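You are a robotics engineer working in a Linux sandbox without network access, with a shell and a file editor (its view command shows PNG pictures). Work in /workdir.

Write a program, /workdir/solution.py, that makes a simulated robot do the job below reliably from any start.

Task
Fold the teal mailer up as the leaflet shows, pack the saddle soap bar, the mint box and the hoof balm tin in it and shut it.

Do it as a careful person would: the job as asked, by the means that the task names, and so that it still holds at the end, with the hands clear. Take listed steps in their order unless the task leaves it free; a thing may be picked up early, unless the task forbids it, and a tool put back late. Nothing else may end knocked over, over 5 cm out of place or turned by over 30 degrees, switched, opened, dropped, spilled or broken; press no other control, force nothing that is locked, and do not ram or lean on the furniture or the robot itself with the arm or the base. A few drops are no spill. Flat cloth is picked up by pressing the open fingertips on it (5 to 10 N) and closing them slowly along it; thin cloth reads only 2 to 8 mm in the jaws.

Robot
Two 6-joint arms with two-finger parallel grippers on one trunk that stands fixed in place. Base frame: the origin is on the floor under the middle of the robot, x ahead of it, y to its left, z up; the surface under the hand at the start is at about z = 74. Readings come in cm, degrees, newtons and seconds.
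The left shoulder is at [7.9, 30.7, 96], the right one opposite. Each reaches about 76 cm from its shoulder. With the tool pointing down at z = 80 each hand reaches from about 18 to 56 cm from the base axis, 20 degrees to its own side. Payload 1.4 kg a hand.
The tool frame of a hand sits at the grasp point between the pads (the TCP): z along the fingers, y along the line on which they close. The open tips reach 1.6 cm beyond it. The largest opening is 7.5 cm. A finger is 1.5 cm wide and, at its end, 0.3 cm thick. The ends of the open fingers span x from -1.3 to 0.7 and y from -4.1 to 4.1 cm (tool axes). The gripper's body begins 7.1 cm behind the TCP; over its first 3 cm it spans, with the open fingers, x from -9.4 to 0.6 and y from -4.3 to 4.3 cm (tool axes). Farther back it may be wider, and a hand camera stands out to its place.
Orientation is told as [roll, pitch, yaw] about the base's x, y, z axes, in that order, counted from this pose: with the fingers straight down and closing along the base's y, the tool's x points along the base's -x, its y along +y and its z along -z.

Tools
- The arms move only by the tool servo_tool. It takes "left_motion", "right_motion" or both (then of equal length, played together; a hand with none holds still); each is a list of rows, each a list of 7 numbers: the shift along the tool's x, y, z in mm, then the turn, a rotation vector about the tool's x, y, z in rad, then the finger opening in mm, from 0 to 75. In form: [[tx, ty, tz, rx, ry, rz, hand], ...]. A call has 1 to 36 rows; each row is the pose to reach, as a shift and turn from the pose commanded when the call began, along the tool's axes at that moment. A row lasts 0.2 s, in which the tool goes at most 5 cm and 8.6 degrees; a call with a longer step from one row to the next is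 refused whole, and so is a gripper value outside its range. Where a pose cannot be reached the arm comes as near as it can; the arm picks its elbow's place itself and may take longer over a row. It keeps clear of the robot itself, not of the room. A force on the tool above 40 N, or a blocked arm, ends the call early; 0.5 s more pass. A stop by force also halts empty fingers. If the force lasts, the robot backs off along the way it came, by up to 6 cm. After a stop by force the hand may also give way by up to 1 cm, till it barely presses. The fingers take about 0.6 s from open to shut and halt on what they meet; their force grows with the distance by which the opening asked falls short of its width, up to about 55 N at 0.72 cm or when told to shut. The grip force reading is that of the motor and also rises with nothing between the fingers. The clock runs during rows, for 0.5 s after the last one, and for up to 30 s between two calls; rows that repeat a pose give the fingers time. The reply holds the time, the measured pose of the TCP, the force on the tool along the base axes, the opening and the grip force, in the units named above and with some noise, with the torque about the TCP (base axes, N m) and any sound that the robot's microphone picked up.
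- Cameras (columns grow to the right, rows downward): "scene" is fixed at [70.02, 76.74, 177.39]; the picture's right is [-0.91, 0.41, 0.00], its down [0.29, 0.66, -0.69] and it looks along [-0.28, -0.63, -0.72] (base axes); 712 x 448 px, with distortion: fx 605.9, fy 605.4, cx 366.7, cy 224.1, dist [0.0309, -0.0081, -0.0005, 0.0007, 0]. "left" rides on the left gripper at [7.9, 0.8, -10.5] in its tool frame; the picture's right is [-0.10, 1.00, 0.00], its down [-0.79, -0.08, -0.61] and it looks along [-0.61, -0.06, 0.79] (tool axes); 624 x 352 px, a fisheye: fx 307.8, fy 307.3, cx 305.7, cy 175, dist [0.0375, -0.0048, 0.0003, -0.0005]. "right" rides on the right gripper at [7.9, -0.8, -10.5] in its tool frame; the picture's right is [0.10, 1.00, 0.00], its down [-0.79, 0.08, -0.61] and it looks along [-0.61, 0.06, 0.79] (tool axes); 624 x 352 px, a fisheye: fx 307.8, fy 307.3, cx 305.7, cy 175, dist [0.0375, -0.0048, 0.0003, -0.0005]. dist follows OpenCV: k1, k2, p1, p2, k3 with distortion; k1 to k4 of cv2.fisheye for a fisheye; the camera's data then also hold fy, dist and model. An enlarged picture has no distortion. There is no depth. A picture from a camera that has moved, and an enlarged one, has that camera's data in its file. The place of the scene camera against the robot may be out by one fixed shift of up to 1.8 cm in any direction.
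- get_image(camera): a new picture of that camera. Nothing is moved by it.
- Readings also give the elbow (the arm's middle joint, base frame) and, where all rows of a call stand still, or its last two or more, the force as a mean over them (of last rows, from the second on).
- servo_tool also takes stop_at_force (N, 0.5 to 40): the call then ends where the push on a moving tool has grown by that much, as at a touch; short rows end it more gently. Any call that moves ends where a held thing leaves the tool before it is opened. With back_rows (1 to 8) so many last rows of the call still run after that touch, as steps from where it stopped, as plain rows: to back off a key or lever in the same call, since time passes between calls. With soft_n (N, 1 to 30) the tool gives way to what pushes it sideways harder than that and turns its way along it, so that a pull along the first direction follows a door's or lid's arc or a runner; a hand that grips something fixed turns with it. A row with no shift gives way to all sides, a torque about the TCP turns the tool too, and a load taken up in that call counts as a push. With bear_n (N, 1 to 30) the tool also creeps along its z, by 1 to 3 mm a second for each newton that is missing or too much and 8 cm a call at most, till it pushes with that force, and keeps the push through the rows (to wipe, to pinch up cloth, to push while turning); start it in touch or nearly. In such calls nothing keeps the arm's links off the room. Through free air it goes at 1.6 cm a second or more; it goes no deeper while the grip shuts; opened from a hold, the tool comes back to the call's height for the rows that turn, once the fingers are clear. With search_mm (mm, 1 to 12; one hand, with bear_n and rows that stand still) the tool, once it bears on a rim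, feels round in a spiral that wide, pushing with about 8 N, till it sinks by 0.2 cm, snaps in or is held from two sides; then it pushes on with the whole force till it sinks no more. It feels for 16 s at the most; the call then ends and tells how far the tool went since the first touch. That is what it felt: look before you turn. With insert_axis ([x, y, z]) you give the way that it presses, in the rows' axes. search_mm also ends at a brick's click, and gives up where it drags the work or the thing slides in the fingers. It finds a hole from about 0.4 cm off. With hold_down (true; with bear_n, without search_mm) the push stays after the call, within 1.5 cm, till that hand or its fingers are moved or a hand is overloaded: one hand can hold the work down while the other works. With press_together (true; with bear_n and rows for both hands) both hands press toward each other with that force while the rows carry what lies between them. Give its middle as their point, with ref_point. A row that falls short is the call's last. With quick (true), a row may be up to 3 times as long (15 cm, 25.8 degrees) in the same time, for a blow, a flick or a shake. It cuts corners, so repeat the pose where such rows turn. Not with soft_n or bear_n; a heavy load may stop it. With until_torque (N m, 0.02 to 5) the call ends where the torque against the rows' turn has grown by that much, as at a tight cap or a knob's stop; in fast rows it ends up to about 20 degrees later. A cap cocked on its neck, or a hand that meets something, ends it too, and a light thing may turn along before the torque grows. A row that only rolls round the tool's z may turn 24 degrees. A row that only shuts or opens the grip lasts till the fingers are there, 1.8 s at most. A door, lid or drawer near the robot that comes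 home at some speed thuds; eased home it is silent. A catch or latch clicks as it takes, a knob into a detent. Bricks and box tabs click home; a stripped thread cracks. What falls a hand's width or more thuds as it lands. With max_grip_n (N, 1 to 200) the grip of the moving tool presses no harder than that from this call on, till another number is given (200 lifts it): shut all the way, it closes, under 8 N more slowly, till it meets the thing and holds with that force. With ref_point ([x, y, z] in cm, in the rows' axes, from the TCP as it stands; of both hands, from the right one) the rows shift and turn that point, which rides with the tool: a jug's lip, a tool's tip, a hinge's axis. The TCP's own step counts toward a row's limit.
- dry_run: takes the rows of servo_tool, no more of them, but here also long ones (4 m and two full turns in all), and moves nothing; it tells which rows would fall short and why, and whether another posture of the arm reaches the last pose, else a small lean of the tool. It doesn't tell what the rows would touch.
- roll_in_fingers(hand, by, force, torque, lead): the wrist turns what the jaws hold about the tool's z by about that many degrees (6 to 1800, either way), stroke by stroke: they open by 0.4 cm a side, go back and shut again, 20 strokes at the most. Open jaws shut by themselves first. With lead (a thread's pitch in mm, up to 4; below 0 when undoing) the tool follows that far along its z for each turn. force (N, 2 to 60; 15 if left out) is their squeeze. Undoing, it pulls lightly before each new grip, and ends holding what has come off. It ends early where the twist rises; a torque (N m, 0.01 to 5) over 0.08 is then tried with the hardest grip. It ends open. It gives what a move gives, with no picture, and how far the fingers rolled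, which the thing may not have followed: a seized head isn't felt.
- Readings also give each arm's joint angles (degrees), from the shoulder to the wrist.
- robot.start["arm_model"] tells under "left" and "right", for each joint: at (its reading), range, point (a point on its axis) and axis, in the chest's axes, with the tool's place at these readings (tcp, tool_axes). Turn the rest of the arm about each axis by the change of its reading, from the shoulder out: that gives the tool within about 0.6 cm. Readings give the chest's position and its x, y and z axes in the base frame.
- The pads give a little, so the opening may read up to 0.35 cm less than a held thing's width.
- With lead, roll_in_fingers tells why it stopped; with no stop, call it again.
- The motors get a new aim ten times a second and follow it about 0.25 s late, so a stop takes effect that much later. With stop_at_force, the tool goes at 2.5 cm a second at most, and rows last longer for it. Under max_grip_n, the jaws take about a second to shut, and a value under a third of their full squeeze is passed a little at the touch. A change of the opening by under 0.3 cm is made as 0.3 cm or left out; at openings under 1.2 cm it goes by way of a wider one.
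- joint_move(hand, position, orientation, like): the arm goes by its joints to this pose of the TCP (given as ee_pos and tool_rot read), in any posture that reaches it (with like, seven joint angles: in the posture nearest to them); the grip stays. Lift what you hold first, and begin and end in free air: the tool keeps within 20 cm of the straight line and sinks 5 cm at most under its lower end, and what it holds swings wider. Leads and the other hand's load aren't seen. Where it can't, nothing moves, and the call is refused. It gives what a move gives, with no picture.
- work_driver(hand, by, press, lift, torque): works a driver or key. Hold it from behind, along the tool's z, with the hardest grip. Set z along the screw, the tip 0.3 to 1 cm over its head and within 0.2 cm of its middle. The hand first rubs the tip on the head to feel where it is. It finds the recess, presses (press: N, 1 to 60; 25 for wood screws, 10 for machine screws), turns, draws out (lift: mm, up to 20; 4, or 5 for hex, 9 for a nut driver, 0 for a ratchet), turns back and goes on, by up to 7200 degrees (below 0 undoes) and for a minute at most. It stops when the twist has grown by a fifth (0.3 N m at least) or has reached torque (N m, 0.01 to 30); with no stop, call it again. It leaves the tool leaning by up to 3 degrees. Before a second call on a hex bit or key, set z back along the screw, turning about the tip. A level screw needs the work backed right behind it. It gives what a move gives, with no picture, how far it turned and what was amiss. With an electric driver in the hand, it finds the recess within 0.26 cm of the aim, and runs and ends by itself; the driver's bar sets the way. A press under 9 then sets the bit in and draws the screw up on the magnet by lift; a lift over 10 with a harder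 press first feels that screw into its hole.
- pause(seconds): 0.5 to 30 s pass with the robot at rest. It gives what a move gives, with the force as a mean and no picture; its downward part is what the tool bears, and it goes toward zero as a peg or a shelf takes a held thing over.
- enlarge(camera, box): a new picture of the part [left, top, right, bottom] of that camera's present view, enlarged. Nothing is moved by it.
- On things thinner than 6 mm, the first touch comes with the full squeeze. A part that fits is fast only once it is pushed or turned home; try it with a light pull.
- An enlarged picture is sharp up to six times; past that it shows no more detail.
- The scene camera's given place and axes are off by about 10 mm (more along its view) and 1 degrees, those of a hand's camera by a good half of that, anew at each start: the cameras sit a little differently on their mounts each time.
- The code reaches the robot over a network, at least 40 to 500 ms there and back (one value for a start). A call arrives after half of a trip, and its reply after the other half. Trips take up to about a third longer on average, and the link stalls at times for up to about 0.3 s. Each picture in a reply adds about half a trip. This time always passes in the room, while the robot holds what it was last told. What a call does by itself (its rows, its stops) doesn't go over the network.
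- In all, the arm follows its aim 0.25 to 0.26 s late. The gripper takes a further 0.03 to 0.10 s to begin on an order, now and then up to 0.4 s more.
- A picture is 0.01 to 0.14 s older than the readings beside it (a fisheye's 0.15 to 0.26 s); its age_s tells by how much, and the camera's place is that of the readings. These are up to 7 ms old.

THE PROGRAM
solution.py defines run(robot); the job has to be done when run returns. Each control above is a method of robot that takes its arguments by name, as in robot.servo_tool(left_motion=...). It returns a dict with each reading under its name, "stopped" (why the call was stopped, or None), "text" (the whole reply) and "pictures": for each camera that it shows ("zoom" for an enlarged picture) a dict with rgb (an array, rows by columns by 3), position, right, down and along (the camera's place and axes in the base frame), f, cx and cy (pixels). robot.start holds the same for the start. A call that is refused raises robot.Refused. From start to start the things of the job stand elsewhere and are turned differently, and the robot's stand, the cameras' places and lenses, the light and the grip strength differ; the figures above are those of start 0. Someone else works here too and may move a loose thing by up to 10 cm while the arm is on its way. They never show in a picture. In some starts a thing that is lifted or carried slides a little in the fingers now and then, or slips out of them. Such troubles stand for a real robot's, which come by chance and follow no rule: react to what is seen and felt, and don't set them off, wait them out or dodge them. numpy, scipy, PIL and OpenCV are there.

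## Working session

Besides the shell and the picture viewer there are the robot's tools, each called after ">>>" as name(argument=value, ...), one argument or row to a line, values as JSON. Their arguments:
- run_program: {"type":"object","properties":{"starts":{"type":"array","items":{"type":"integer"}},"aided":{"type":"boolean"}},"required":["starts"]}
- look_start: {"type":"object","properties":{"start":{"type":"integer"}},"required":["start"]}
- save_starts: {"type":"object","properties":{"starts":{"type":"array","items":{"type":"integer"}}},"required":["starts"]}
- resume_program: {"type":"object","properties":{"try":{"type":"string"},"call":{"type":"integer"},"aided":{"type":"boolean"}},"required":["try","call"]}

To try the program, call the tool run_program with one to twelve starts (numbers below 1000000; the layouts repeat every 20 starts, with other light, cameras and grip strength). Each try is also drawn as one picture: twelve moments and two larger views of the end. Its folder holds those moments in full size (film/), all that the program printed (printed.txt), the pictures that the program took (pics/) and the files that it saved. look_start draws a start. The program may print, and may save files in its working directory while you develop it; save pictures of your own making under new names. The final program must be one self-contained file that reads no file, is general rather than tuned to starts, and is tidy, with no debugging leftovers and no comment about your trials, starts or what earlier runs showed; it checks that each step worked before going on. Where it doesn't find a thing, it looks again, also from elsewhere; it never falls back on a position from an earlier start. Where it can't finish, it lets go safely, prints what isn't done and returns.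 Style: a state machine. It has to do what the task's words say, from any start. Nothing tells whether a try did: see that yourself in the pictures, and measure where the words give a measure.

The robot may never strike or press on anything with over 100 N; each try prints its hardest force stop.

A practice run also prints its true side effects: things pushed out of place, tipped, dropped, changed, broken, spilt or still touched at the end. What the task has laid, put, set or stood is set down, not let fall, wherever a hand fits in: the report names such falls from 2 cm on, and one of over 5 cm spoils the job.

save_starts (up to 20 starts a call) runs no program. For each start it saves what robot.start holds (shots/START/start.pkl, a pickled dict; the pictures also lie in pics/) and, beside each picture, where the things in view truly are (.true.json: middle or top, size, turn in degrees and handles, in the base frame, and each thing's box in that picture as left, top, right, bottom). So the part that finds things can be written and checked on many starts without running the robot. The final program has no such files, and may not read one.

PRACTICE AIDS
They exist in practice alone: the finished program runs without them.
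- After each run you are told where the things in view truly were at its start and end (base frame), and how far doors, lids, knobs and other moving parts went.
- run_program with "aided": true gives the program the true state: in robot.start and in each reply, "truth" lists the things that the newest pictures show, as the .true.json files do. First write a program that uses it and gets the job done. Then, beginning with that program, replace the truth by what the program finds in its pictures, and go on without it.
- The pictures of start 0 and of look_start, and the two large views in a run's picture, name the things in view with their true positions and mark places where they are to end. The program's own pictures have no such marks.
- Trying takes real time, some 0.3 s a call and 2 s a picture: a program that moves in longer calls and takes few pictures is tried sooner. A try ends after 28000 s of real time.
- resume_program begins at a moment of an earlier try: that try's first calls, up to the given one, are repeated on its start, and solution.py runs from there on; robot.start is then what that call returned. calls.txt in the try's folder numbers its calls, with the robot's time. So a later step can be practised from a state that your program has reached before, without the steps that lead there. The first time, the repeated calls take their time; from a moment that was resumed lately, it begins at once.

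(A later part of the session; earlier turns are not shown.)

```bash
cd /workdir && cat src/a_base.py src/b_model.py
```

```text
"""Folds the teal mailer, packs the soap, the mint box and the tin in it and shuts it.

Lengths are in cm, angles in degrees, forces in N. The mailer's frame has its origin on the table
under the middle of the base, X to the right, Y toward the lid and Z up.
"""
import re
from collections import Counter, namedtuple

import cv2
import numpy as np
from scipy.optimize import least_squares
from scipy.spatial.transform import Rotation

TABLE = 74.0
HANDS = ('left', 'right')
SIDE = {'left': -1, 'right': 1}
OTHER = {'left': 'right', 'right': 'left'}
EX, EY, EZ = np.eye(3)


class Setback(Exception):
    """A step did not work out; it may be tried again after a new look."""


# ---------------------------------------------------------------- geometry

def vec(*values):
    return np.array(values, float)


def unit(v):
    return np.asarray(v, float) / (np.linalg.norm(v, axis=-1, keepdims=True) + 1e-12)


def sind(angle):
    return np.sin(np.radians(angle))


def cosd(angle):
    return np.cos(np.radians(angle))


def wrap(angle, period=360):
    return (angle + period / 2) % period - period / 2


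def rotvec(v):
    return Rotation.from_rotvec(v, degrees=True).as_matrix()


def logrot(R):
    return Rotation.from_matrix(R).as_rotvec(degrees=True)


def rot(axis, angle):
    return rotvec(np.multiply.outer(angle, axis))


DOWN = np.diag([-1.0, 1.0, -1.0])


def tool(yaw=0.0, lean=(0.0, 0.0)):
    """Attitude in the mailer's frame. At yaw 0 the camera is at the front and the fingers close
    along X; lean tells by how many degrees the tips then point toward X and Y."""
    return rotvec([lean[1], -lean[0], 0]) @ rot(EZ, yaw + 90) @ DOWN


# ---------------------------------------------------------------- arms

JOINT_LOW = vec(-148, -88, 2, -88, 2, -118)
JOINT_HIGH = vec(173, 118, 175, 88, 178, 118)
STIFFNESS = np.radians(vec(80, 80, 80, 10, 10, 10))     # N m per degree
DEAD_BAND = vec(0.38, 1.15, 0.87, 0.85, 0.9, 0.9)       # by so much friction holds a joint back
DROOP = vec(0, 0.1, 0.14, 0.1, 0, 0)
BACKLASH = vec(0.2, 0.12, 0.06, 0.1, 0.1, 0.08)
UPPER_ARM, FOREARM, WRIST_LINK, HAND_LINK = 26.4, vec(24.5, 0, 6), 7.4, vec(4.4, 0, 16.63)
LINK_MASSES = vec(1.3, 1.0, 0.45, 0.4, 0.6)
FLANGE = np.array([[0, 0, 1.0], [0, 1, 0], [-1, 0, 0]])
TIP = vec(0, 0, 1.6)
HULL = np.array([(x, y, z, 0.3) for x in (-9.4, 0.6) for y in (-4.3, 4.3) for z in (-7.1, -10.1)]
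                + [(7.9, 0, -10.5, 2.9), (-4.4, 0, -13, 3.1), (-4.4, 0, -16.6, 3.5)])      # balls: x, y, z, radius

Chain = namedtuple('Chain', 'tcp R origins axes')


def arm_base(side):
    return vec(6, -30 * side, 96)


def forward(side, q):
    """The tool's pose and each joint's origin and axis for angles q (..., 6)."""
    q1, q2, q3, q4, q5, q6 = np.moveaxis(np.asarray(q, float), -1, 0)
    R1 = rot(EZ, side * q1)
    R3 = R1 @ rot(EY, q2 + q3 - 90)
    R4 = R3 @ rot(EY, q4)
    R5 = R4 @ rot(EZ, -side * (q5 - 90))
    R = R5 @ rot(EX, side * q6) @ FLANGE
    shoulder = arm_base(side) + 2 * R1[..., 0]
    elbow = shoulder + UPPER_ARM * (R1 @ rot(EY, q2))[..., 2]
    knuckle = elbow + R3 @ FOREARM
    wrist = knuckle + WRIST_LINK * R4[..., 0]
    origins = [shoulder - 2 * R1[..., 0], shoulder, elbow, knuckle, wrist, wrist]
    axes = [side * R1[..., 2], R1[..., 1], R1[..., 1], R1[..., 1], -side * R4[..., 2], side * R5[..., 0]]
    return Chain(wrist + R @ HAND_LINK, R, np.stack(origins, -2), np.stack(axes, -2))


def inverse(side, tcp, R):
    """Joint angles for a pose of the tool, and their least distance from a limit (below 0: out of reach)."""
    wrist = tcp - R @ HAND_LINK - arm_base(side)
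    swing = np.degrees(np.arctan2(wrist[1], wrist[0]))
    pitch, yaw, roll = Rotation.from_matrix(rot(EZ, -swing) @ R @ FLANGE.T).as_euler('YZX', degrees=True)
    out = np.hypot(*wrist[:2]) - 2 - WRIST_LINK * cosd(pitch)
    up = wrist[2] + WRIST_LINK * sind(pitch)
    span, fore = np.hypot(out, up), np.linalg.norm(FOREARM)

    def corner(a, b, c):
        return np.degrees(np.arccos(np.clip((a * a + b * b - c * c) / (2 * a * b), -1, 1)))

    q2 = 90 - np.degrees(np.arctan2(up, out)) - corner(UPPER_ARM, span, fore)
    q3 = 180 - corner(UPPER_ARM, fore, span) + np.degrees(np.arctan2(FOREARM[2], FOREARM[0]))
    q = vec(side * swing, q2, q3, pitch - q2 - q3 + 90, 90 - side * yaw, side * roll)
    return q, min((q - JOINT_LOW).min(), (JOINT_HIGH - q).min(), 4 * (UPPER_ARM + fore - span - 0.5))


def trunk_clearance(side, q, gap):
    """How far the hand, its camera and its wrist keep from the platform and the arms' columns."""
    chain = forward(side, q)
    hull = np.vstack([HULL, [(0, y * (gap / 2 + 0.3), 1.6, 0.3) for y in (-1, 1)]])
    balls = np.vstack([chain.tcp + hull[:, :3] @ chain.R.T, chain.origins[4] - 5.8 * side * chain.axes[4]])
    platform = np.linalg.norm(np.maximum(np.abs(balls - vec(0, 0, 80)) - vec(17.3, 43, 5), 0), axis=1)
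    beside = np.hypot(balls[:, 0] - 6, np.abs(balls[:, 1]) - 30) - 6.5
    column = np.hypot(np.maximum(beside, 0), np.maximum(balls[:, 2] - 98, 0))
    return (np.minimum(platform, column) - np.r_[hull[:, 3], 3.7]).min()


def joint_torques(chain, point, force):
    """N m at each joint for a force at a point."""
    return (chain.axes * np.cross(point - chain.origins, force)).sum(-1) / 100


def weight_torques(chain):
    _, shoulder, elbow, knuckle, wrist, _ = chain.origins
    centres = [(shoulder + elbow) / 2, (elbow + knuckle) / 2, knuckle, wrist, wrist + 8 * chain.R[:, 2]]
    return sum(joint_torques(chain, centre, -9.81 * mass * EZ) * (np.arange(6) <= last)
               for centre, mass, last in zip(centres, LINK_MASSES, (1, 2, 2, 3, 5)))


class Arm:
    """What lies between an arm's readings and its true pose: joint offsets, sag and the camera's seat."""

    PRIOR = np.r_[np.zeros(6), 0, 0.1, 0.3, 0.3, 0.3, 0, np.zeros(6)]
    SPREAD = np.r_[1, 1, 1.5, 3, 3, 3, 1e-3, 0.15, 0.3, 0.5, 0.5, 1e-3, 0.4, 0.4, 0.4, 0.7, 0.7, 0.7]

    def __init__(self, hand, start):
        self.side = SIDE[hand]
        self.errors = self.PRIOR.copy()
        chain, picture = forward(self.side, read_joints(start, hand)), start['pictures'][hand]
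        self.seat = chain.R.T @ (picture['position'] - chain.tcp), chain.R.T @ picture_axes(picture)

    def deviation(self, q, lead):
        sag = self.errors[6:12] * weight_torques(forward(self.side, q))
        return self.errors[:6] + sag - BACKLASH * lead / DEAD_BAND

    def camera(self, q_true):
        chain = forward(self.side, q_true)
        position, axes = self.seat[0] + self.errors[12:15], self.seat[1] @ rotvec(self.errors[15:])
        return chain.tcp + chain.R @ position, chain.R @ axes


def read_joints(reply, hand):
    return np.array(reply[hand + '_joint angles'], float)[[0, 1, 3, 4, 5, 6]]


def picture_axes(picture):
    return Rotation.from_matrix(np.stack([picture[k] for k in ('right', 'down', 'along')], 1)).as_matrix()


# ---------------------------------------------------------------- the mailer

CARD = 0.27
HALF_WIDTH, HALF_DEPTH, HEIGHT = 9.33, 5.15, 6.3
EAR_HINGE, EAR_END = 8.99, 13.58
WING_HINGE, WING_END = 8.21, 13.5
FRONT_END, LID_HINGE, TUCK_HINGE, TUCK_END = 11.39, 11.44, 21.48, 27.12
TOP_HINGE, INNER_HINGE, INNER_END = 15.63, 16.3, 22.23
LID_LENGTH = TUCK_HINGE - LID_HINGE

Panel = namedtuple('Panel', 'parent pivot axis outline')


def mailer_panels():
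    """The blank's panels, parents first, with their outlines as they lie flat."""
    panels = {}

    def add(name, parent, pivot, axis, outline):
        panels[name] = Panel(parent, vec(*pivot, CARD / 2), vec(*axis, 0), np.array(outline, float))

    def both(half):
        return half + [(-x, y) for x, y in half[::-1]]

    add('base', None, (0, 0), (1, 0), both([(HALF_WIDTH, -HALF_DEPTH), (HALF_WIDTH, HALF_DEPTH)]))
    add('front', 'base', (0, -HALF_DEPTH), (-1, 0),
        both([(0.3, -10.34), (0.8, -10.6), (1.12, -FRONT_END), (EAR_HINGE, -FRONT_END), (EAR_HINGE, -HALF_DEPTH)]))
    add('back', 'base', (0, HALF_DEPTH), (1, 0), both([(EAR_HINGE, HALF_DEPTH), (EAR_HINGE, LID_HINGE)]))
    add('lid', 'back', (0, LID_HINGE), (1, 0), both([(WING_HINGE, LID_HINGE), (WING_HINGE, TUCK_HINGE)]))
    add('tuck', 'lid', (0, TUCK_HINGE), (1, 0),
        both([(7.68, TUCK_HINGE), (7.68, 24.9), (7.52, 25.75), (7.0, 26.52), (6.28, 26.98), (5.5, TUCK_END)]))
    ear = [(EAR_HINGE, 5.5), (13.2, 5.5), (EAR_END, 5.88), (EAR_END, 9.62), (11.15, 11.04), (EAR_HINGE, 11.18)]
    flaps = [
        ('front ear', 'front', EAR_HINGE, [(x, -y) for x, y in ear[::-1]]),
        ('back ear', 'back', EAR_HINGE, ear),
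        ('wing', 'lid', WING_HINGE, [(WING_HINGE, 11.78), (9.43, 12.02), (10.68, 12.72), (11.78, 13.7),
                                     (12.8, 14.95), (WING_END, 16), (WING_END, 18.8), (WING_HINGE, 20.78)]),
        ('outer', 'base', HALF_WIDTH, [(HALF_WIDTH, -HALF_DEPTH), (9.8, -5.28), (TOP_HINGE, -5.28),
                                       (TOP_HINGE, 5.28), (9.8, 5.28), (HALF_WIDTH, HALF_DEPTH)]),
        ('top', '{} outer', TOP_HINGE, [(TOP_HINGE, -4.86), (INNER_HINGE, -4.83),
                                        (INNER_HINGE, 4.83), (TOP_HINGE, 4.86)]),
        ('inner', '{} top', INNER_HINGE, [(INNER_HINGE, -4.83), (INNER_END, -4.5),
                                          (INNER_END, 4.5), (INNER_HINGE, 4.83)])]
    for hand, side in SIDE.items():
        for name, parent, hinge, outline in flaps:
            add(f'{hand} {name}', parent.format(hand), (side * hinge, 0), (0, -side),
                [(side * x, y) for x, y in outline[::side]])
    return panels


PANELS = mailer_panels()
NAMES = list(PANELS)
PLACE = ('x', 'y', 'yaw')
CHART_SCALE, CHART_HALF = 40, 30


def panel_chart():
    """A raster of the flat blank that holds each panel's number, and -1 beside the card."""
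    chart = np.full((2 * CHART_HALF * CHART_SCALE,) * 2, -1, np.int16)
    for number, panel in reversed(list(enumerate(PANELS.values()))):
        cv2.fillPoly(chart, [np.round((panel.outline + CHART_HALF) * CHART_SCALE).astype(np.int32)], number)
    return chart


CHART = panel_chart()


def panel_at(points):
    cell = np.clip((points[..., :2] + CHART_HALF) * CHART_SCALE + 0.5, 0, len(CHART) - 1).astype(int)
    return CHART[cell[..., 1], cell[..., 0]]


def rim_samples(step=0.45):
    """Points on both faces along all panels' rims: panel number, place on the flat blank, direction."""
    rows = []
    for number, panel in enumerate(PANELS.values()):
        for a, b in zip(panel.outline, np.roll(panel.outline, -1, 0)):
            count = int(np.linalg.norm(b - a) / step)
            rows += [(number, *(a + (b - a) * (i + 0.5) / count), z, *unit(b - a), 0)
                     for i in range(count) for z in (0, CARD)]
    rows = np.array(rows)
    rows = rows[(np.abs(rows[:, 1]) < INNER_END - 0.1) | (np.abs(rows[:, 2]) > 1.3)]      # the tabs are white
    return rows[:, 0].astype(int), rows[:, 1:4], rows[:, 4:]


RIM_PANEL, RIM_POINT, RIM_DIRECTION = rim_samples()


class Mailer:
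    """The mailer's place on the table (x, y, yaw) and the angle of each crease."""

    def __init__(self, values):
        self.values = {**dict.fromkeys(NAMES[1:], 0.0), **values}
        self.R, self.origin = rot(EZ, self['yaw']), vec(self['x'], self['y'], TABLE)
        frames = {}
        for name, panel in PANELS.items():
            R, t = frames.get(panel.parent, (self.R, self.origin))
            fold = rot(panel.axis, self[name]) if panel.parent else np.eye(3)
            frames[name] = R @ fold, t + R @ (panel.pivot - fold @ panel.pivot)
        self.turns, self.shifts = (np.array(part) for part in zip(*frames.values()))

    def __getitem__(self, key):
        return self.values[key]

    def but(self, changes):
        return Mailer({**self.values, **changes})

    def toward(self, goal, part=1.0):
        """The mailer as it is folded, so far on its way to the goal's place."""
        return self.but({key: self[key] + part * wrap(goal[key] - self[key]) for key in PLACE})

    def near(self, other, distance, angle):
        return np.linalg.norm(self.origin - other.origin) < distance and abs(wrap(self['yaw'] - other['yaw'])) < angle

    def world(self, point):
        return self.origin + np.asarray(point, float) @ self.R.T

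    def local(self, point):
        return (point - self.origin) @ self.R

    def place(self, numbers, points):
        """Where points of the flat blank, each on its panel, now are in the room."""
        return np.einsum('...ij,...j->...i', self.turns[numbers], points) + self.shifts[numbers]

    def cast(self, eye, rays):
        """For each ray: the distance to the card, and whether it meets a teal face there and not a cut edge."""
        eyes = np.einsum('pi,pij->pj', eye - self.shifts, self.turns)[:, None]
        rays = np.einsum('ni,pij->pnj', rays, self.turns)
        faces = (vec(0, CARD)[:, None, None] - eyes[..., 2]) / (rays[..., 2] + 1e-9)
        near, far = faces.min(0), faces.max(0)
        first, second = (panel_at(eyes + rays * t[..., None]) for t in (near, far))
        own = np.arange(len(NAMES))[:, None]
        distance = np.where(first == own, near, np.where(second == own, far, np.inf))
        distance[near <= 0] = np.inf
        hit, column = distance.argmin(0), np.arange(rays.shape[1])
        distance = distance[hit, column]
        return distance, np.isfinite(distance) & (first[hit, column] >= 0)


# ---------------------------------------------------------------- pictures

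class View:
    """A hand camera's picture with the camera's pose and the joint readings that go with it."""

    def __init__(self, hand, picture, q, lead, pose):
        self.hand, self.q, self.lead = hand, q, lead
        self.eye, self.axes = pose
        self.focal, self.centre = vec(picture['f'], picture['fy']), vec(picture['cx'], picture['cy'])
        self.lens = np.r_[np.asarray(picture['dist'])[::-1], 1]
        self.rgb = np.asarray(picture['rgb'])
        colour = self.rgb.astype(np.float32)
        red, green, blue = np.moveaxis(colour, -1, 0)
        bright = colour.mean(-1)
        self.teal = ((green + blue) / 2 - red) / (bright + 20)
        grey = (np.ptp(cv2.blur(colour, (3, 3)), axis=-1) < 0.2 * bright + 8) & (bright < 130)
        robot = cv2.morphologyEx(grey.astype(np.uint8), cv2.MORPH_OPEN, np.ones((5, 5), np.uint8))
        self.hidden = cv2.dilate(robot, np.ones((7, 7), np.uint8)).astype(np.float32)

    def wood(self):
        """Where the picture shows the table's top, which is what most of its warm parts show."""
        colour = cv2.blur(self.rgb.astype(np.float32), (3, 3))
        warmth = (colour[..., 0] - colour[..., 2]) / (colour.mean(-1) + 20)
        return (warmth > 0.55 * np.percentile(warmth[self.hidden < 0.5], 75)).astype(np.float32)

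    def project(self, points, pose=None):
        eye, axes = pose or (self.eye, self.axes)
        p = (points - eye) @ axes
        off = np.linalg.norm(p[..., :2], axis=-1, keepdims=True) + 1e-9
        angle = np.minimum(np.arctan2(off, p[..., 2:]), 1.6)
        return self.centre + self.focal * p[..., :2] / off * angle * np.polyval(self.lens, angle ** 2)

    def rays(self, pixels):
        p = (pixels - self.centre) / self.focal
        off = angle = np.linalg.norm(p, axis=-1, keepdims=True) + 1e-9
        for _ in range(5):
            angle = off / np.polyval(self.lens, np.minimum(angle, 1.6) ** 2)
        return np.concatenate([p / off * np.sin(angle), np.cos(angle)], -1) @ self.axes.T


def sample(image, pixels, outside=np.nan):
    pixels = np.ascontiguousarray(pixels, np.float32)
    return cv2.remap(image, pixels, None, cv2.INTER_LINEAR, borderMode=cv2.BORDER_CONSTANT, borderValue=outside)


Edges = namedtuple('Edges', 'index target normal offset found')


def match_edges(view, mailer, reach, chosen=None):
    """Where the teal ends in the picture, within reach pixels of each rim point that should show it."""
    index = np.arange(len(RIM_PANEL)) if chosen is None else np.flatnonzero(chosen)
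    points = mailer.place(RIM_PANEL[index], RIM_POINT[index])
    pixels = view.project(points)
    along = view.project(mailer.place(RIM_PANEL[index], RIM_POINT[index] + 0.1 * RIM_DIRECTION[index])) - pixels
    normal = unit(along)[:, ::-1] * [1, -1]
    sides = np.concatenate([pixels - 0.7 * normal, pixels + 0.7 * normal])
    distance, teal = (part.reshape(2, -1) for part in mailer.cast(view.eye, view.rays(sides)))
    keep = (teal[0] != teal[1]) & (distance.min(0) > np.linalg.norm(points - view.eye, axis=1) - 0.6)
    keep &= (sample(view.hidden, pixels[None], 1)[0] < 0.5) & (np.linalg.norm(along, axis=1) > 0.2)
    index, pixels, normal = index[keep], pixels[keep], (normal * np.where(teal[:1].T, 1, -1))[keep]
    if not len(index):
        return Edges(index, pixels, normal, np.zeros(0), np.zeros(0, bool))
    steps = np.arange(-reach - 2.5, reach + 2.6, 0.5)
    profile = np.nan_to_num(sample(view.teal, pixels[:, None] + normal[:, None] * steps[:, None]))
    drop = profile[:, :-4] - profile[:, 4:]
    score = np.where(profile[:, :-10] > 0.2, drop[:, 3:-3], 0) * (1 - 0.3 * np.abs(steps[5:-5]) / reach)
    best, row = score.argmax(1), np.arange(len(index))
    before, peak, after = (drop[row, best + k] for k in (2, 3, 4))
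    offset = steps[5:-5][best] + 0.25 * np.clip((before - after) / np.minimum(before - 2 * peak + after, -1e-6), -2, 2)
    return Edges(index, pixels + normal * offset[:, None], normal, offset, score[row, best] > 0.1)


def edge_errors(view, mailer, edges, pose=None):
    pixels = view.project(mailer.place(RIM_PANEL[edges.index], RIM_POINT[edges.index]), pose)
    return ((pixels - edges.target) * edges.normal).sum(1)[edges.found]


def robust_step(errors, x, spread, scale):
    """Two reweighted Gauss-Newton steps on errors(x), with x held near 0 by its spread; also x's information."""
    for _ in range(2):
        error = errors(x)
        jacobian = np.stack([(errors(x + step) - error) / 0.01 for step in 0.01 * np.eye(len(x))], 1)
        weighted = jacobian.T / (1 + (error / scale) ** 2) / (4 * scale) ** 2
        information = weighted @ jacobian
        x = x - np.linalg.solve(information + np.diag(spread ** -2.0), weighted @ error + x / spread ** 2)
    return x, information


def nudged(pose, x):
    return pose[0] + x[:3], rotvec(x[3:]) @ pose[1]


def fit_camera(view, mailer):
    """Moves the view's camera till the mailer fits its picture; gives the count of edge points that agree."""
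    start, x = (view.eye, view.axes), np.zeros(6)
    for reach in (36, 28, 20, 14, 9, 5, 3, 2):
        edges = match_edges(view, mailer, reach)
        x, view.information = robust_step(lambda y: edge_errors(view, mailer, edges, nudged(start, y)),
                                          x, vec(2, 2, 2, 5, 5, 5), max(reach / 4, 0.6))
        view.eye, view.axes = nudged(start, x)
    agree = (np.abs(edge_errors(view, mailer, edges)) < 1.2).sum()
    return agree if agree > 0.7 * len(edges.index) else 0


MAP_STEP = 0.5
MAP_X, MAP_Y = np.arange(0, 90, MAP_STEP), np.arange(-75, 75, MAP_STEP)
MAP_POINTS = np.stack([*np.meshgrid(MAP_X, MAP_Y), np.full((len(MAP_Y), len(MAP_X)), TABLE)], -1)
POSE_NOISE = np.diag(vec(0.05, 0.05, 0.05, 0.12, 0.12, 0.12) ** 2)


def search_blank(views):
    """The flat blank's rough place, by sliding its shape over the pictures as laid on the table."""
    evidence = 0
    for view in views:
        pixels = view.project(MAP_POINTS)
        evidence = evidence + np.clip(5 * sample(view.teal, pixels, 0), -1, 1) * (sample(view.hidden, pixels, 1) < 0.5)
    evidence = np.pad(evidence.astype(np.float32), 60)
    grid = np.stack([*np.meshgrid(*[np.arange(-60, 61) * MAP_STEP] * 2), np.zeros((121, 121))], -1)
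    results = []
    for yaw in range(-180, 180, 4):
        shape = (panel_at(grid @ rot(EZ, yaw)) >= 0).astype(np.float32)
        scores = cv2.matchTemplate(evidence, 2 * shape - cv2.dilate(shape, np.ones((13, 13))), cv2.TM_CCORR)
        _, score, _, (column, row) = cv2.minMaxLoc(scores)
        results.append((score / shape.sum(), MAP_X[column], MAP_Y[row], yaw))
    score, x, y, yaw = max(results)
    return Mailer({'x': x, 'y': y, 'yaw': yaw}) if score > 0.3 else None


def calibrate(arms, sessions):
    """Fits both arms' errors to sessions of (blank, views whose cameras were fitted to that blank). Gives the
    blanks' true places and each view's misfit; the views' cameras are moved along with their blank."""
    seen = [(number, view, blank.local(view.eye), blank.R.T @ view.axes,
             np.linalg.cholesky(np.linalg.inv(np.linalg.inv(view.information + 1e-3 * np.eye(6)) + POSE_NOISE)).T)
            for number, (blank, views) in enumerate(sessions) for view in views]
    count = 2 * len(Arm.PRIOR)

    def misfits(x):
        for arm, errors in zip(arms.values(), x[:count].reshape(2, -1)):
            arm.errors = Arm.PRIOR + errors * Arm.SPREAD
        rows = []
        for number, view, eye, axes, weight in seen:
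            *origin, yaw = x[count:].reshape(-1, 3)[number]
            R, arm = rot(EZ, yaw), arms[view.hand]
            view.eye, view.axes = vec(*origin, TABLE) + R @ eye, R @ axes
            eye, axes = arm.camera(view.q + arm.deviation(view.q, view.lead))
            rows.append(weight @ np.r_[eye - view.eye, logrot(axes @ view.axes.T)])
        return np.array(rows)

    first = np.r_[np.ravel([(arm.errors - Arm.PRIOR) / Arm.SPREAD for arm in arms.values()]),
                  [blank[key] for blank, _ in sessions for key in PLACE]]
    x = least_squares(lambda y: np.r_[misfits(y).ravel(), y[:count]], first, method='lm', ftol=1e-4).x
    misfit = np.sqrt((misfits(x) ** 2).mean(1))
    return [blank.but(dict(zip(PLACE, place))) for (blank, _), place in zip(sessions, x[count:].reshape(-1, 3))], misfit


def estimate(views, expected):
    return expected


# ---------------------------------------------------------------- the table and the things on it

def on_map(layer, points):
    cells = np.round((points[..., :2] - MAP_POINTS[0, 0, :2]) / MAP_STEP).astype(int)
    return layer[np.clip(cells[..., 1], 0, len(MAP_Y) - 1), np.clip(cells[..., 0], 0, len(MAP_X) - 1)]


def depth_inside(region):
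    """Each map cell's distance from the region's rim, above 0 inside."""
    inside, outside = (cv2.distanceTransform(part.astype(np.uint8), cv2.DIST_L2, 5) for part in (region, ~region))
    return MAP_STEP * (inside - outside)


class Ground:
    """Maps of how far each place lies inside the table top, and before whatever stands behind the free top."""

    def __init__(self, views, blank):
        top = panel_at(blank.local(MAP_POINTS)) >= 0
        for view in views:
            top |= sample(view.wood(), view.project(MAP_POINTS), 0) > 0.5
        top = depth_inside(depth_inside(depth_inside(top) > 0.9) > -5.5) > 4.5
        parts = cv2.connectedComponents(top.astype(np.uint8))[1]
        top = parts == on_map(parts, blank.origin)
        behind = np.any([on_map(top, share * MAP_POINTS) for share in np.arange(0.5, 1, 0.05)], 0)
        self.table, self.room = depth_inside(top), depth_inside(top | ~behind)


Item = namedtuple('Item', 'name length width height colour slot')
Spot = namedtuple('Spot', 'centre heading fit')
ITEMS = [Item('saddle soap bar', 7.2, 4.4, 1.8, 'yellow', -4.1),
         Item('mint box', 7.6, 4.0, 1.7, 'red', 4.3),
         Item('hoof balm tin', 5.0, 5.0, 1.8, 'green', 0.2)]


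def find_item(item, views, mailer, ground, level=TABLE):
    return None
```

```bash
cd /workdir && cat src/c_rig.py src/e_items.py
```

```text
# ---------------------------------------------------------------- motion

Pose = namedtuple('Pose', 'tip R gap push at', defaults=(0.0, np.zeros(3), TIP))
Pose.__doc__ = """Place of the point between the fingertips, attitude, opening, and the push on the work
with the point of the tool where it acts."""

ROW_SHIFT, ROW_TURN, ROWS_IN_CALL = 4.8, 8.2, 36


def between(a, b, part):
    R = rotvec(part * logrot(b.R @ a.R.T)) @ a.R
    return Pose(a.tip + part * (b.tip - a.tip), R, *(x + part * (y - x) for x, y in zip(a[2:], b[2:])))


def turn_between(a, b):
    return np.linalg.norm(logrot(a @ b.T))


def read_pose(reply, hand, gap):
    R = Rotation.from_euler('xyz', reply[hand + '_tool_rot'], degrees=True).as_matrix() @ DOWN
    return Pose(vec(*reply[hand + '_ee_pos']), R, gap)


class Hand(Arm):
    """Turns wanted poses and pushes into aims for the soft, sticky joints."""

    def __init__(self, hand, start):
        super().__init__(hand, start)
        self.name = hand
        self.take_over(start, min(start[hand + '_finger_gap'], 7.5))

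    def take_over(self, reply, gap):
        """Goes on from where the arm is read to be, as at the start and after a stop."""
        self.aim, self.lead = read_pose(reply, self.name, gap), np.zeros(6)
        self.recalibrated(reply)

    def recalibrated(self, reply):
        self.pose = self.measured(reply)._replace(gap=self.aim.gap)
        self.q = self.joints(self.pose)[0]

    def measured(self, reply):
        q = read_joints(reply, self.name)
        chain = forward(self.side, q + self.deviation(q, self.lead))
        return Pose(chain.tcp + chain.R @ TIP, chain.R, reply[self.name + '_finger_gap'])

    def joints(self, pose):
        return inverse(self.side, pose.tip - pose.R @ TIP, pose.R)

    def ease(self, *poses):
        """How easily all these poses are taken up; below 0, one is out of reach or too near the trunk."""
        solutions = [(*self.joints(pose), pose.gap) for pose in poses]
        return min(min(margin - 4, 5 * (trunk_clearance(self.side, q, gap) - 0.7)) for q, margin, gap in solutions)

    def sweep(self, pose):
        """A path to the pose that turns each joint evenly, and so stays within its range."""
        chains = forward(self.side, np.linspace(self.q, self.joints(pose)[0], 9)[1:-1])
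        gaps = np.linspace(self.pose.gap, pose.gap, 9)[1:-1]
        return [Pose(tcp + R @ TIP, R, gap) for tcp, R, gap in zip(chains.tcp, chains.R, gaps)] + [pose]

    def aim_at(self, pose):
        """The pose of the TCP to ask for, so that the tool takes up this pose and pushes as it tells."""
        q = self.joints(pose)[0]
        self.lead = np.clip(self.lead + 6 * (q - self.q), -DEAD_BAND, DEAD_BAND)
        self.q, self.pose = q, pose
        chain = forward(self.side, q)
        give = joint_torques(chain, chain.tcp + chain.R @ pose.at, pose.push) / STIFFNESS
        q = np.clip(q - self.deviation(q, self.lead) + self.lead - DROOP + give, JOINT_LOW, JOINT_HIGH)
        return Pose(*forward(self.side, q)[:2], pose.gap)

    def row(self, aim):
        shift, turn = self.aim.R.T @ (aim.tip - self.aim.tip), logrot(self.aim.R.T @ aim.R)
        return [*map(float, np.r_[10 * shift, np.radians(turn), np.clip(10 * aim.gap, 0, 75)])]


class Rig:
    """Both arms and their cameras."""

    def __init__(self, robot):
        self.robot, self.reply = robot, robot.start
        self.hands = {hand: Hand(hand, robot.start) for hand in HANDS}
        self.clicks, self.laden, self.adrift = 0, None, False

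    def move(self, paths, speed=2.5, turn=5.0, rest=0, **options):
        """Takes each hand through its poses, in straight lines and in step with the other hand.
        speed and turn are per row of 0.2 s; rest rows at the end let the arm catch up."""
        legs = max(map(len, paths.values()))
        paths = {hand: [self.hands[hand].pose, *path] + path[-1:] * (legs - len(path)) for hand, path in paths.items()}
        steps = {hand: [] for hand in paths}
        for leg in range(legs):
            ends = {hand: path[leg:leg + 2] for hand, path in paths.items()}
            count = int(np.ceil(max(max(np.linalg.norm(b.tip - a.tip) / speed, turn_between(a.R, b.R) / turn,
                                        np.linalg.norm(b.push - a.push) / 2.5, abs(b.gap - a.gap) / speed / 2, 0.5)
                                    for a, b in ends.values())))
            for hand, (a, b) in ends.items():
                steps[hand] += [between(a, b, (i + 1) / count) for i in range(count)]
        self.play({hand: poses + poses[-1:] * rest for hand, poses in steps.items()}, **options)

    def play(self, steps, **options):
        if any(self.hands[hand].joints(pose)[1] < -1 for hand, poses in steps.items() for pose in poses):
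            raise Setback('a pose is out of reach')
        aims = [{hand: self.hands[hand].aim_at(pose) for hand, pose in zip(steps, poses)}
                for poses in zip(*steps.values())]
        while aims:
            aims = self.send(aims, options)

    def send(self, aims, options):
        """Sends as many of the aims as fit into one call and gives those that are still to go."""
        before = {hand: arm.aim for hand, arm in self.hands.items()}
        rows, last = [], before
        for aim in aims:
            count = 1 + int(max(max(np.linalg.norm(pose.tip - last[hand].tip) / ROW_SHIFT,
                                    turn_between(pose.R, last[hand].R) / ROW_TURN) for hand, pose in aim.items()))
            rows += [{hand: between(last[hand], pose, (i + 1) / count) for hand, pose in aim.items()}
                     for i in range(count)]
            last = aim
        sent = rows[:ROWS_IN_CALL]
        self.note(self.robot.servo_tool(**options, **{hand + '_motion': [self.hands[hand].row(row[hand]) for row in sent]
                                                      for hand in sent[0]}))
        for hand, aim in sent[-1].items():
            self.hands[hand].aim = aim
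        trouble = self.reply['stopped'] or ('short by' in self.reply['text'] and 'an arm fell short')
        if not trouble:
            return rows[ROWS_IN_CALL:]
        self.adrift = not self.reply['stopped']
        row = re.search(r'row (\d+)', trouble)
        if row and 'left the tool' in trouble and not self.laden:
            for hand, arm in self.hands.items():
                arm.aim = read_pose(self.reply, hand, arm.aim.gap)
            return [{**before, **aim} for aim in rows[min(int(row[1]), len(sent)) - 1:]]
        for arm in self.hands.values():
            arm.take_over(self.reply, arm.aim.gap)
        raise Setback(trouble)

    def note(self, reply):
        self.reply = reply
        self.clicks += 'click' in reply['text'].lower()

    def regain(self):
        """After a row fell short the commanded pose is unknown; a move by joints sets it anew."""
        for hand, arm in self.hands.items():
            orientation = Rotation.from_matrix(arm.aim.R @ DOWN).as_euler('xyz', degrees=True)
            self.note(self.robot.joint_move(hand=hand, position=arm.aim.tip.tolist(), orientation=orientation.tolist(),
                                            like=self.reply[hand + '_joint angles']))
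        self.adrift = False

    def wait(self, seconds=0.5):
        self.note(self.robot.pause(seconds=seconds))

    def at(self, hand):
        return self.hands[hand].measured(self.reply)

    def view(self, hand, picture=None):
        picture = picture or self.robot.get_image(camera=hand)['pictures'][hand]
        arm = self.hands[hand]
        R = picture_axes(picture) @ arm.seat[1].T
        q = inverse(arm.side, picture['position'] - R @ arm.seat[0], R)[0]
        return View(hand, picture, q, arm.lead, arm.camera(q + arm.deviation(q, arm.lead)))


# ---------------------------------------------------------------- carrying

GRIP_FORCE = 10
GRIP_HEIGHT = 0.6       # of the fingertips above what the thing lies on
Grasp = namedtuple('Grasp', 'hand heading lean')


def over(centre, heading, lean, height, gap, back=0.0):
    """The pose at a thing that lies along heading, with the tips leaning that way; back is along the fingers."""
    R = rot(EZ, heading - 90) @ tool(0, (0, lean))
    return Pose(vec(*centre[:2], TABLE + height) - back * R[:, 2], R, gap)


def bearing(hand, point):
    """The direction from the arm's foot to the point."""
    x, y, _ = point - arm_base(SIDE[hand])
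    return np.degrees(np.arctan2(y, x))


def hand_for(point):
    return 'left' if point[1] > 0 else 'right'


class Carrier:
    """Takes the loose things up, carries them and sets them down."""

    def __init__(self, rig):
        self.rig = rig

    def travel(self, hand, pose, height):
        """Goes to the pose by way of the point above it at that height."""
        high = pose._replace(tip=vec(*pose.tip[:2], max(TABLE + height, pose.tip[2])))
        self.rig.move({hand: self.rig.hands[hand].sweep(high) + [pose]}, speed=3.5, turn=7, rest=4)

    def plan_grasp(self, item, spot):
        hand = hand_for(spot.centre)
        outward = bearing(hand, spot.centre)
        headings = outward + np.arange(-90, 91, 30) if item.length == item.width else spot.heading + vec(0, 180)

        def merit(grasp):
            poses = [over(spot.centre, *grasp[1:], GRIP_HEIGHT + rise, 7.5, back) for rise, back in ((0, 0), (0, 8), (4, 0), (5, 8))]
            ease = self.rig.hands[hand].ease(*poses)
            return min(ease, 12) - grasp.lean / 10 - abs(wrap(grasp.heading - outward)) / 90 if ease > 0 else -np.inf

        best = max((Grasp(hand, heading, lean) for heading in headings for lean in (12, 20, 28, 35)), key=merit)
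        return best if np.isfinite(merit(best)) else None

    def hover(self, grasp, spot):
        self.travel(grasp.hand, over(spot.centre, *grasp[1:], GRIP_HEIGHT, 7.5, 8), 13)

    def take(self, item, grasp, spot):
        """Grips the thing and lifts it a little."""
        def pose(gap, back=0.0, rise=0.0):
            return over(spot.centre, *grasp[1:], GRIP_HEIGHT + rise, gap, back)

        self.rig.move({grasp.hand: [pose(7.5, 3), pose(7.5), pose(item.width + 2.2)]}, speed=1.4, rest=1)
        self.rig.move({grasp.hand: [pose(0)]}, speed=4, rest=3, max_grip_n=GRIP_FORCE)
        self.rig.laden = grasp.hand
        self.check_hold(item, grasp.hand)
        self.rig.move({grasp.hand: [pose(0, rise=3)]}, speed=1.2)
        self.check_hold(item, grasp.hand)

    def check_hold(self, item, hand):
        if not -0.7 < self.rig.at(hand).gap - item.width < 0.5:
            raise Setback(f'the {item.name} is not in the fingers')

    def set_down(self, item, grasp, centre, floor=0.0):
        def pose(gap, rise=0.0, back=0.0):
            return over(centre, *grasp[1:], floor + GRIP_HEIGHT + rise, gap, back)

        self.check_hold(item, grasp.hand)
        self.rig.move({grasp.hand: [pose(0, 2), pose(0), pose(0)._replace(push=-1.5 * EZ)]}, speed=1, rest=2)
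        self.rig.laden = None
        self.rig.move({grasp.hand: [pose(item.width + 0.9)]}, speed=4, rest=3)
        self.rig.move({grasp.hand: [pose(item.width + 0.9, 2.5), pose(item.width + 0.9, 2.5, 6)]}, speed=1.5, rest=4)

    def fetch(self, item, spot, goal):
        """Slides a thing that can't be gripped where it lies toward goal, under a fingertip."""
        hand, way = hand_for(spot.centre), goal - spot.centre
        start = vec(*spot.centre[:2], TABLE + item.height)
        way = unit(way * vec(1, 1, 0)) * min(np.linalg.norm(way), 12)

        def poses(R):
            return [Pose(start + 5 * EZ, R), Pose(start + EZ, R), Pose(start, R, 0, -4 * EZ),
                    *(Pose(start + part * way, R, 0, 1.5 * unit(way) - 4 * EZ) for part in (0.05, 1)),
                    Pose(start + way, R), Pose(start + way + 6 * EZ, R)]

        R = max((rot(EZ, bearing(hand, start) - 90) @ tool(yaw, (0, lean))
                 for lean in (15, 30, 0, 45, -15) for yaw in (0, 60, -60, 90, -90)),
                key=lambda R: min(self.rig.hands[hand].ease(*poses(R)), 12))
        self.travel(hand, poses(R)[0], 13)
        self.rig.move({hand: poses(R)[1:]}, speed=0.8)
        return spot._replace(centre=spot.centre + way)
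```

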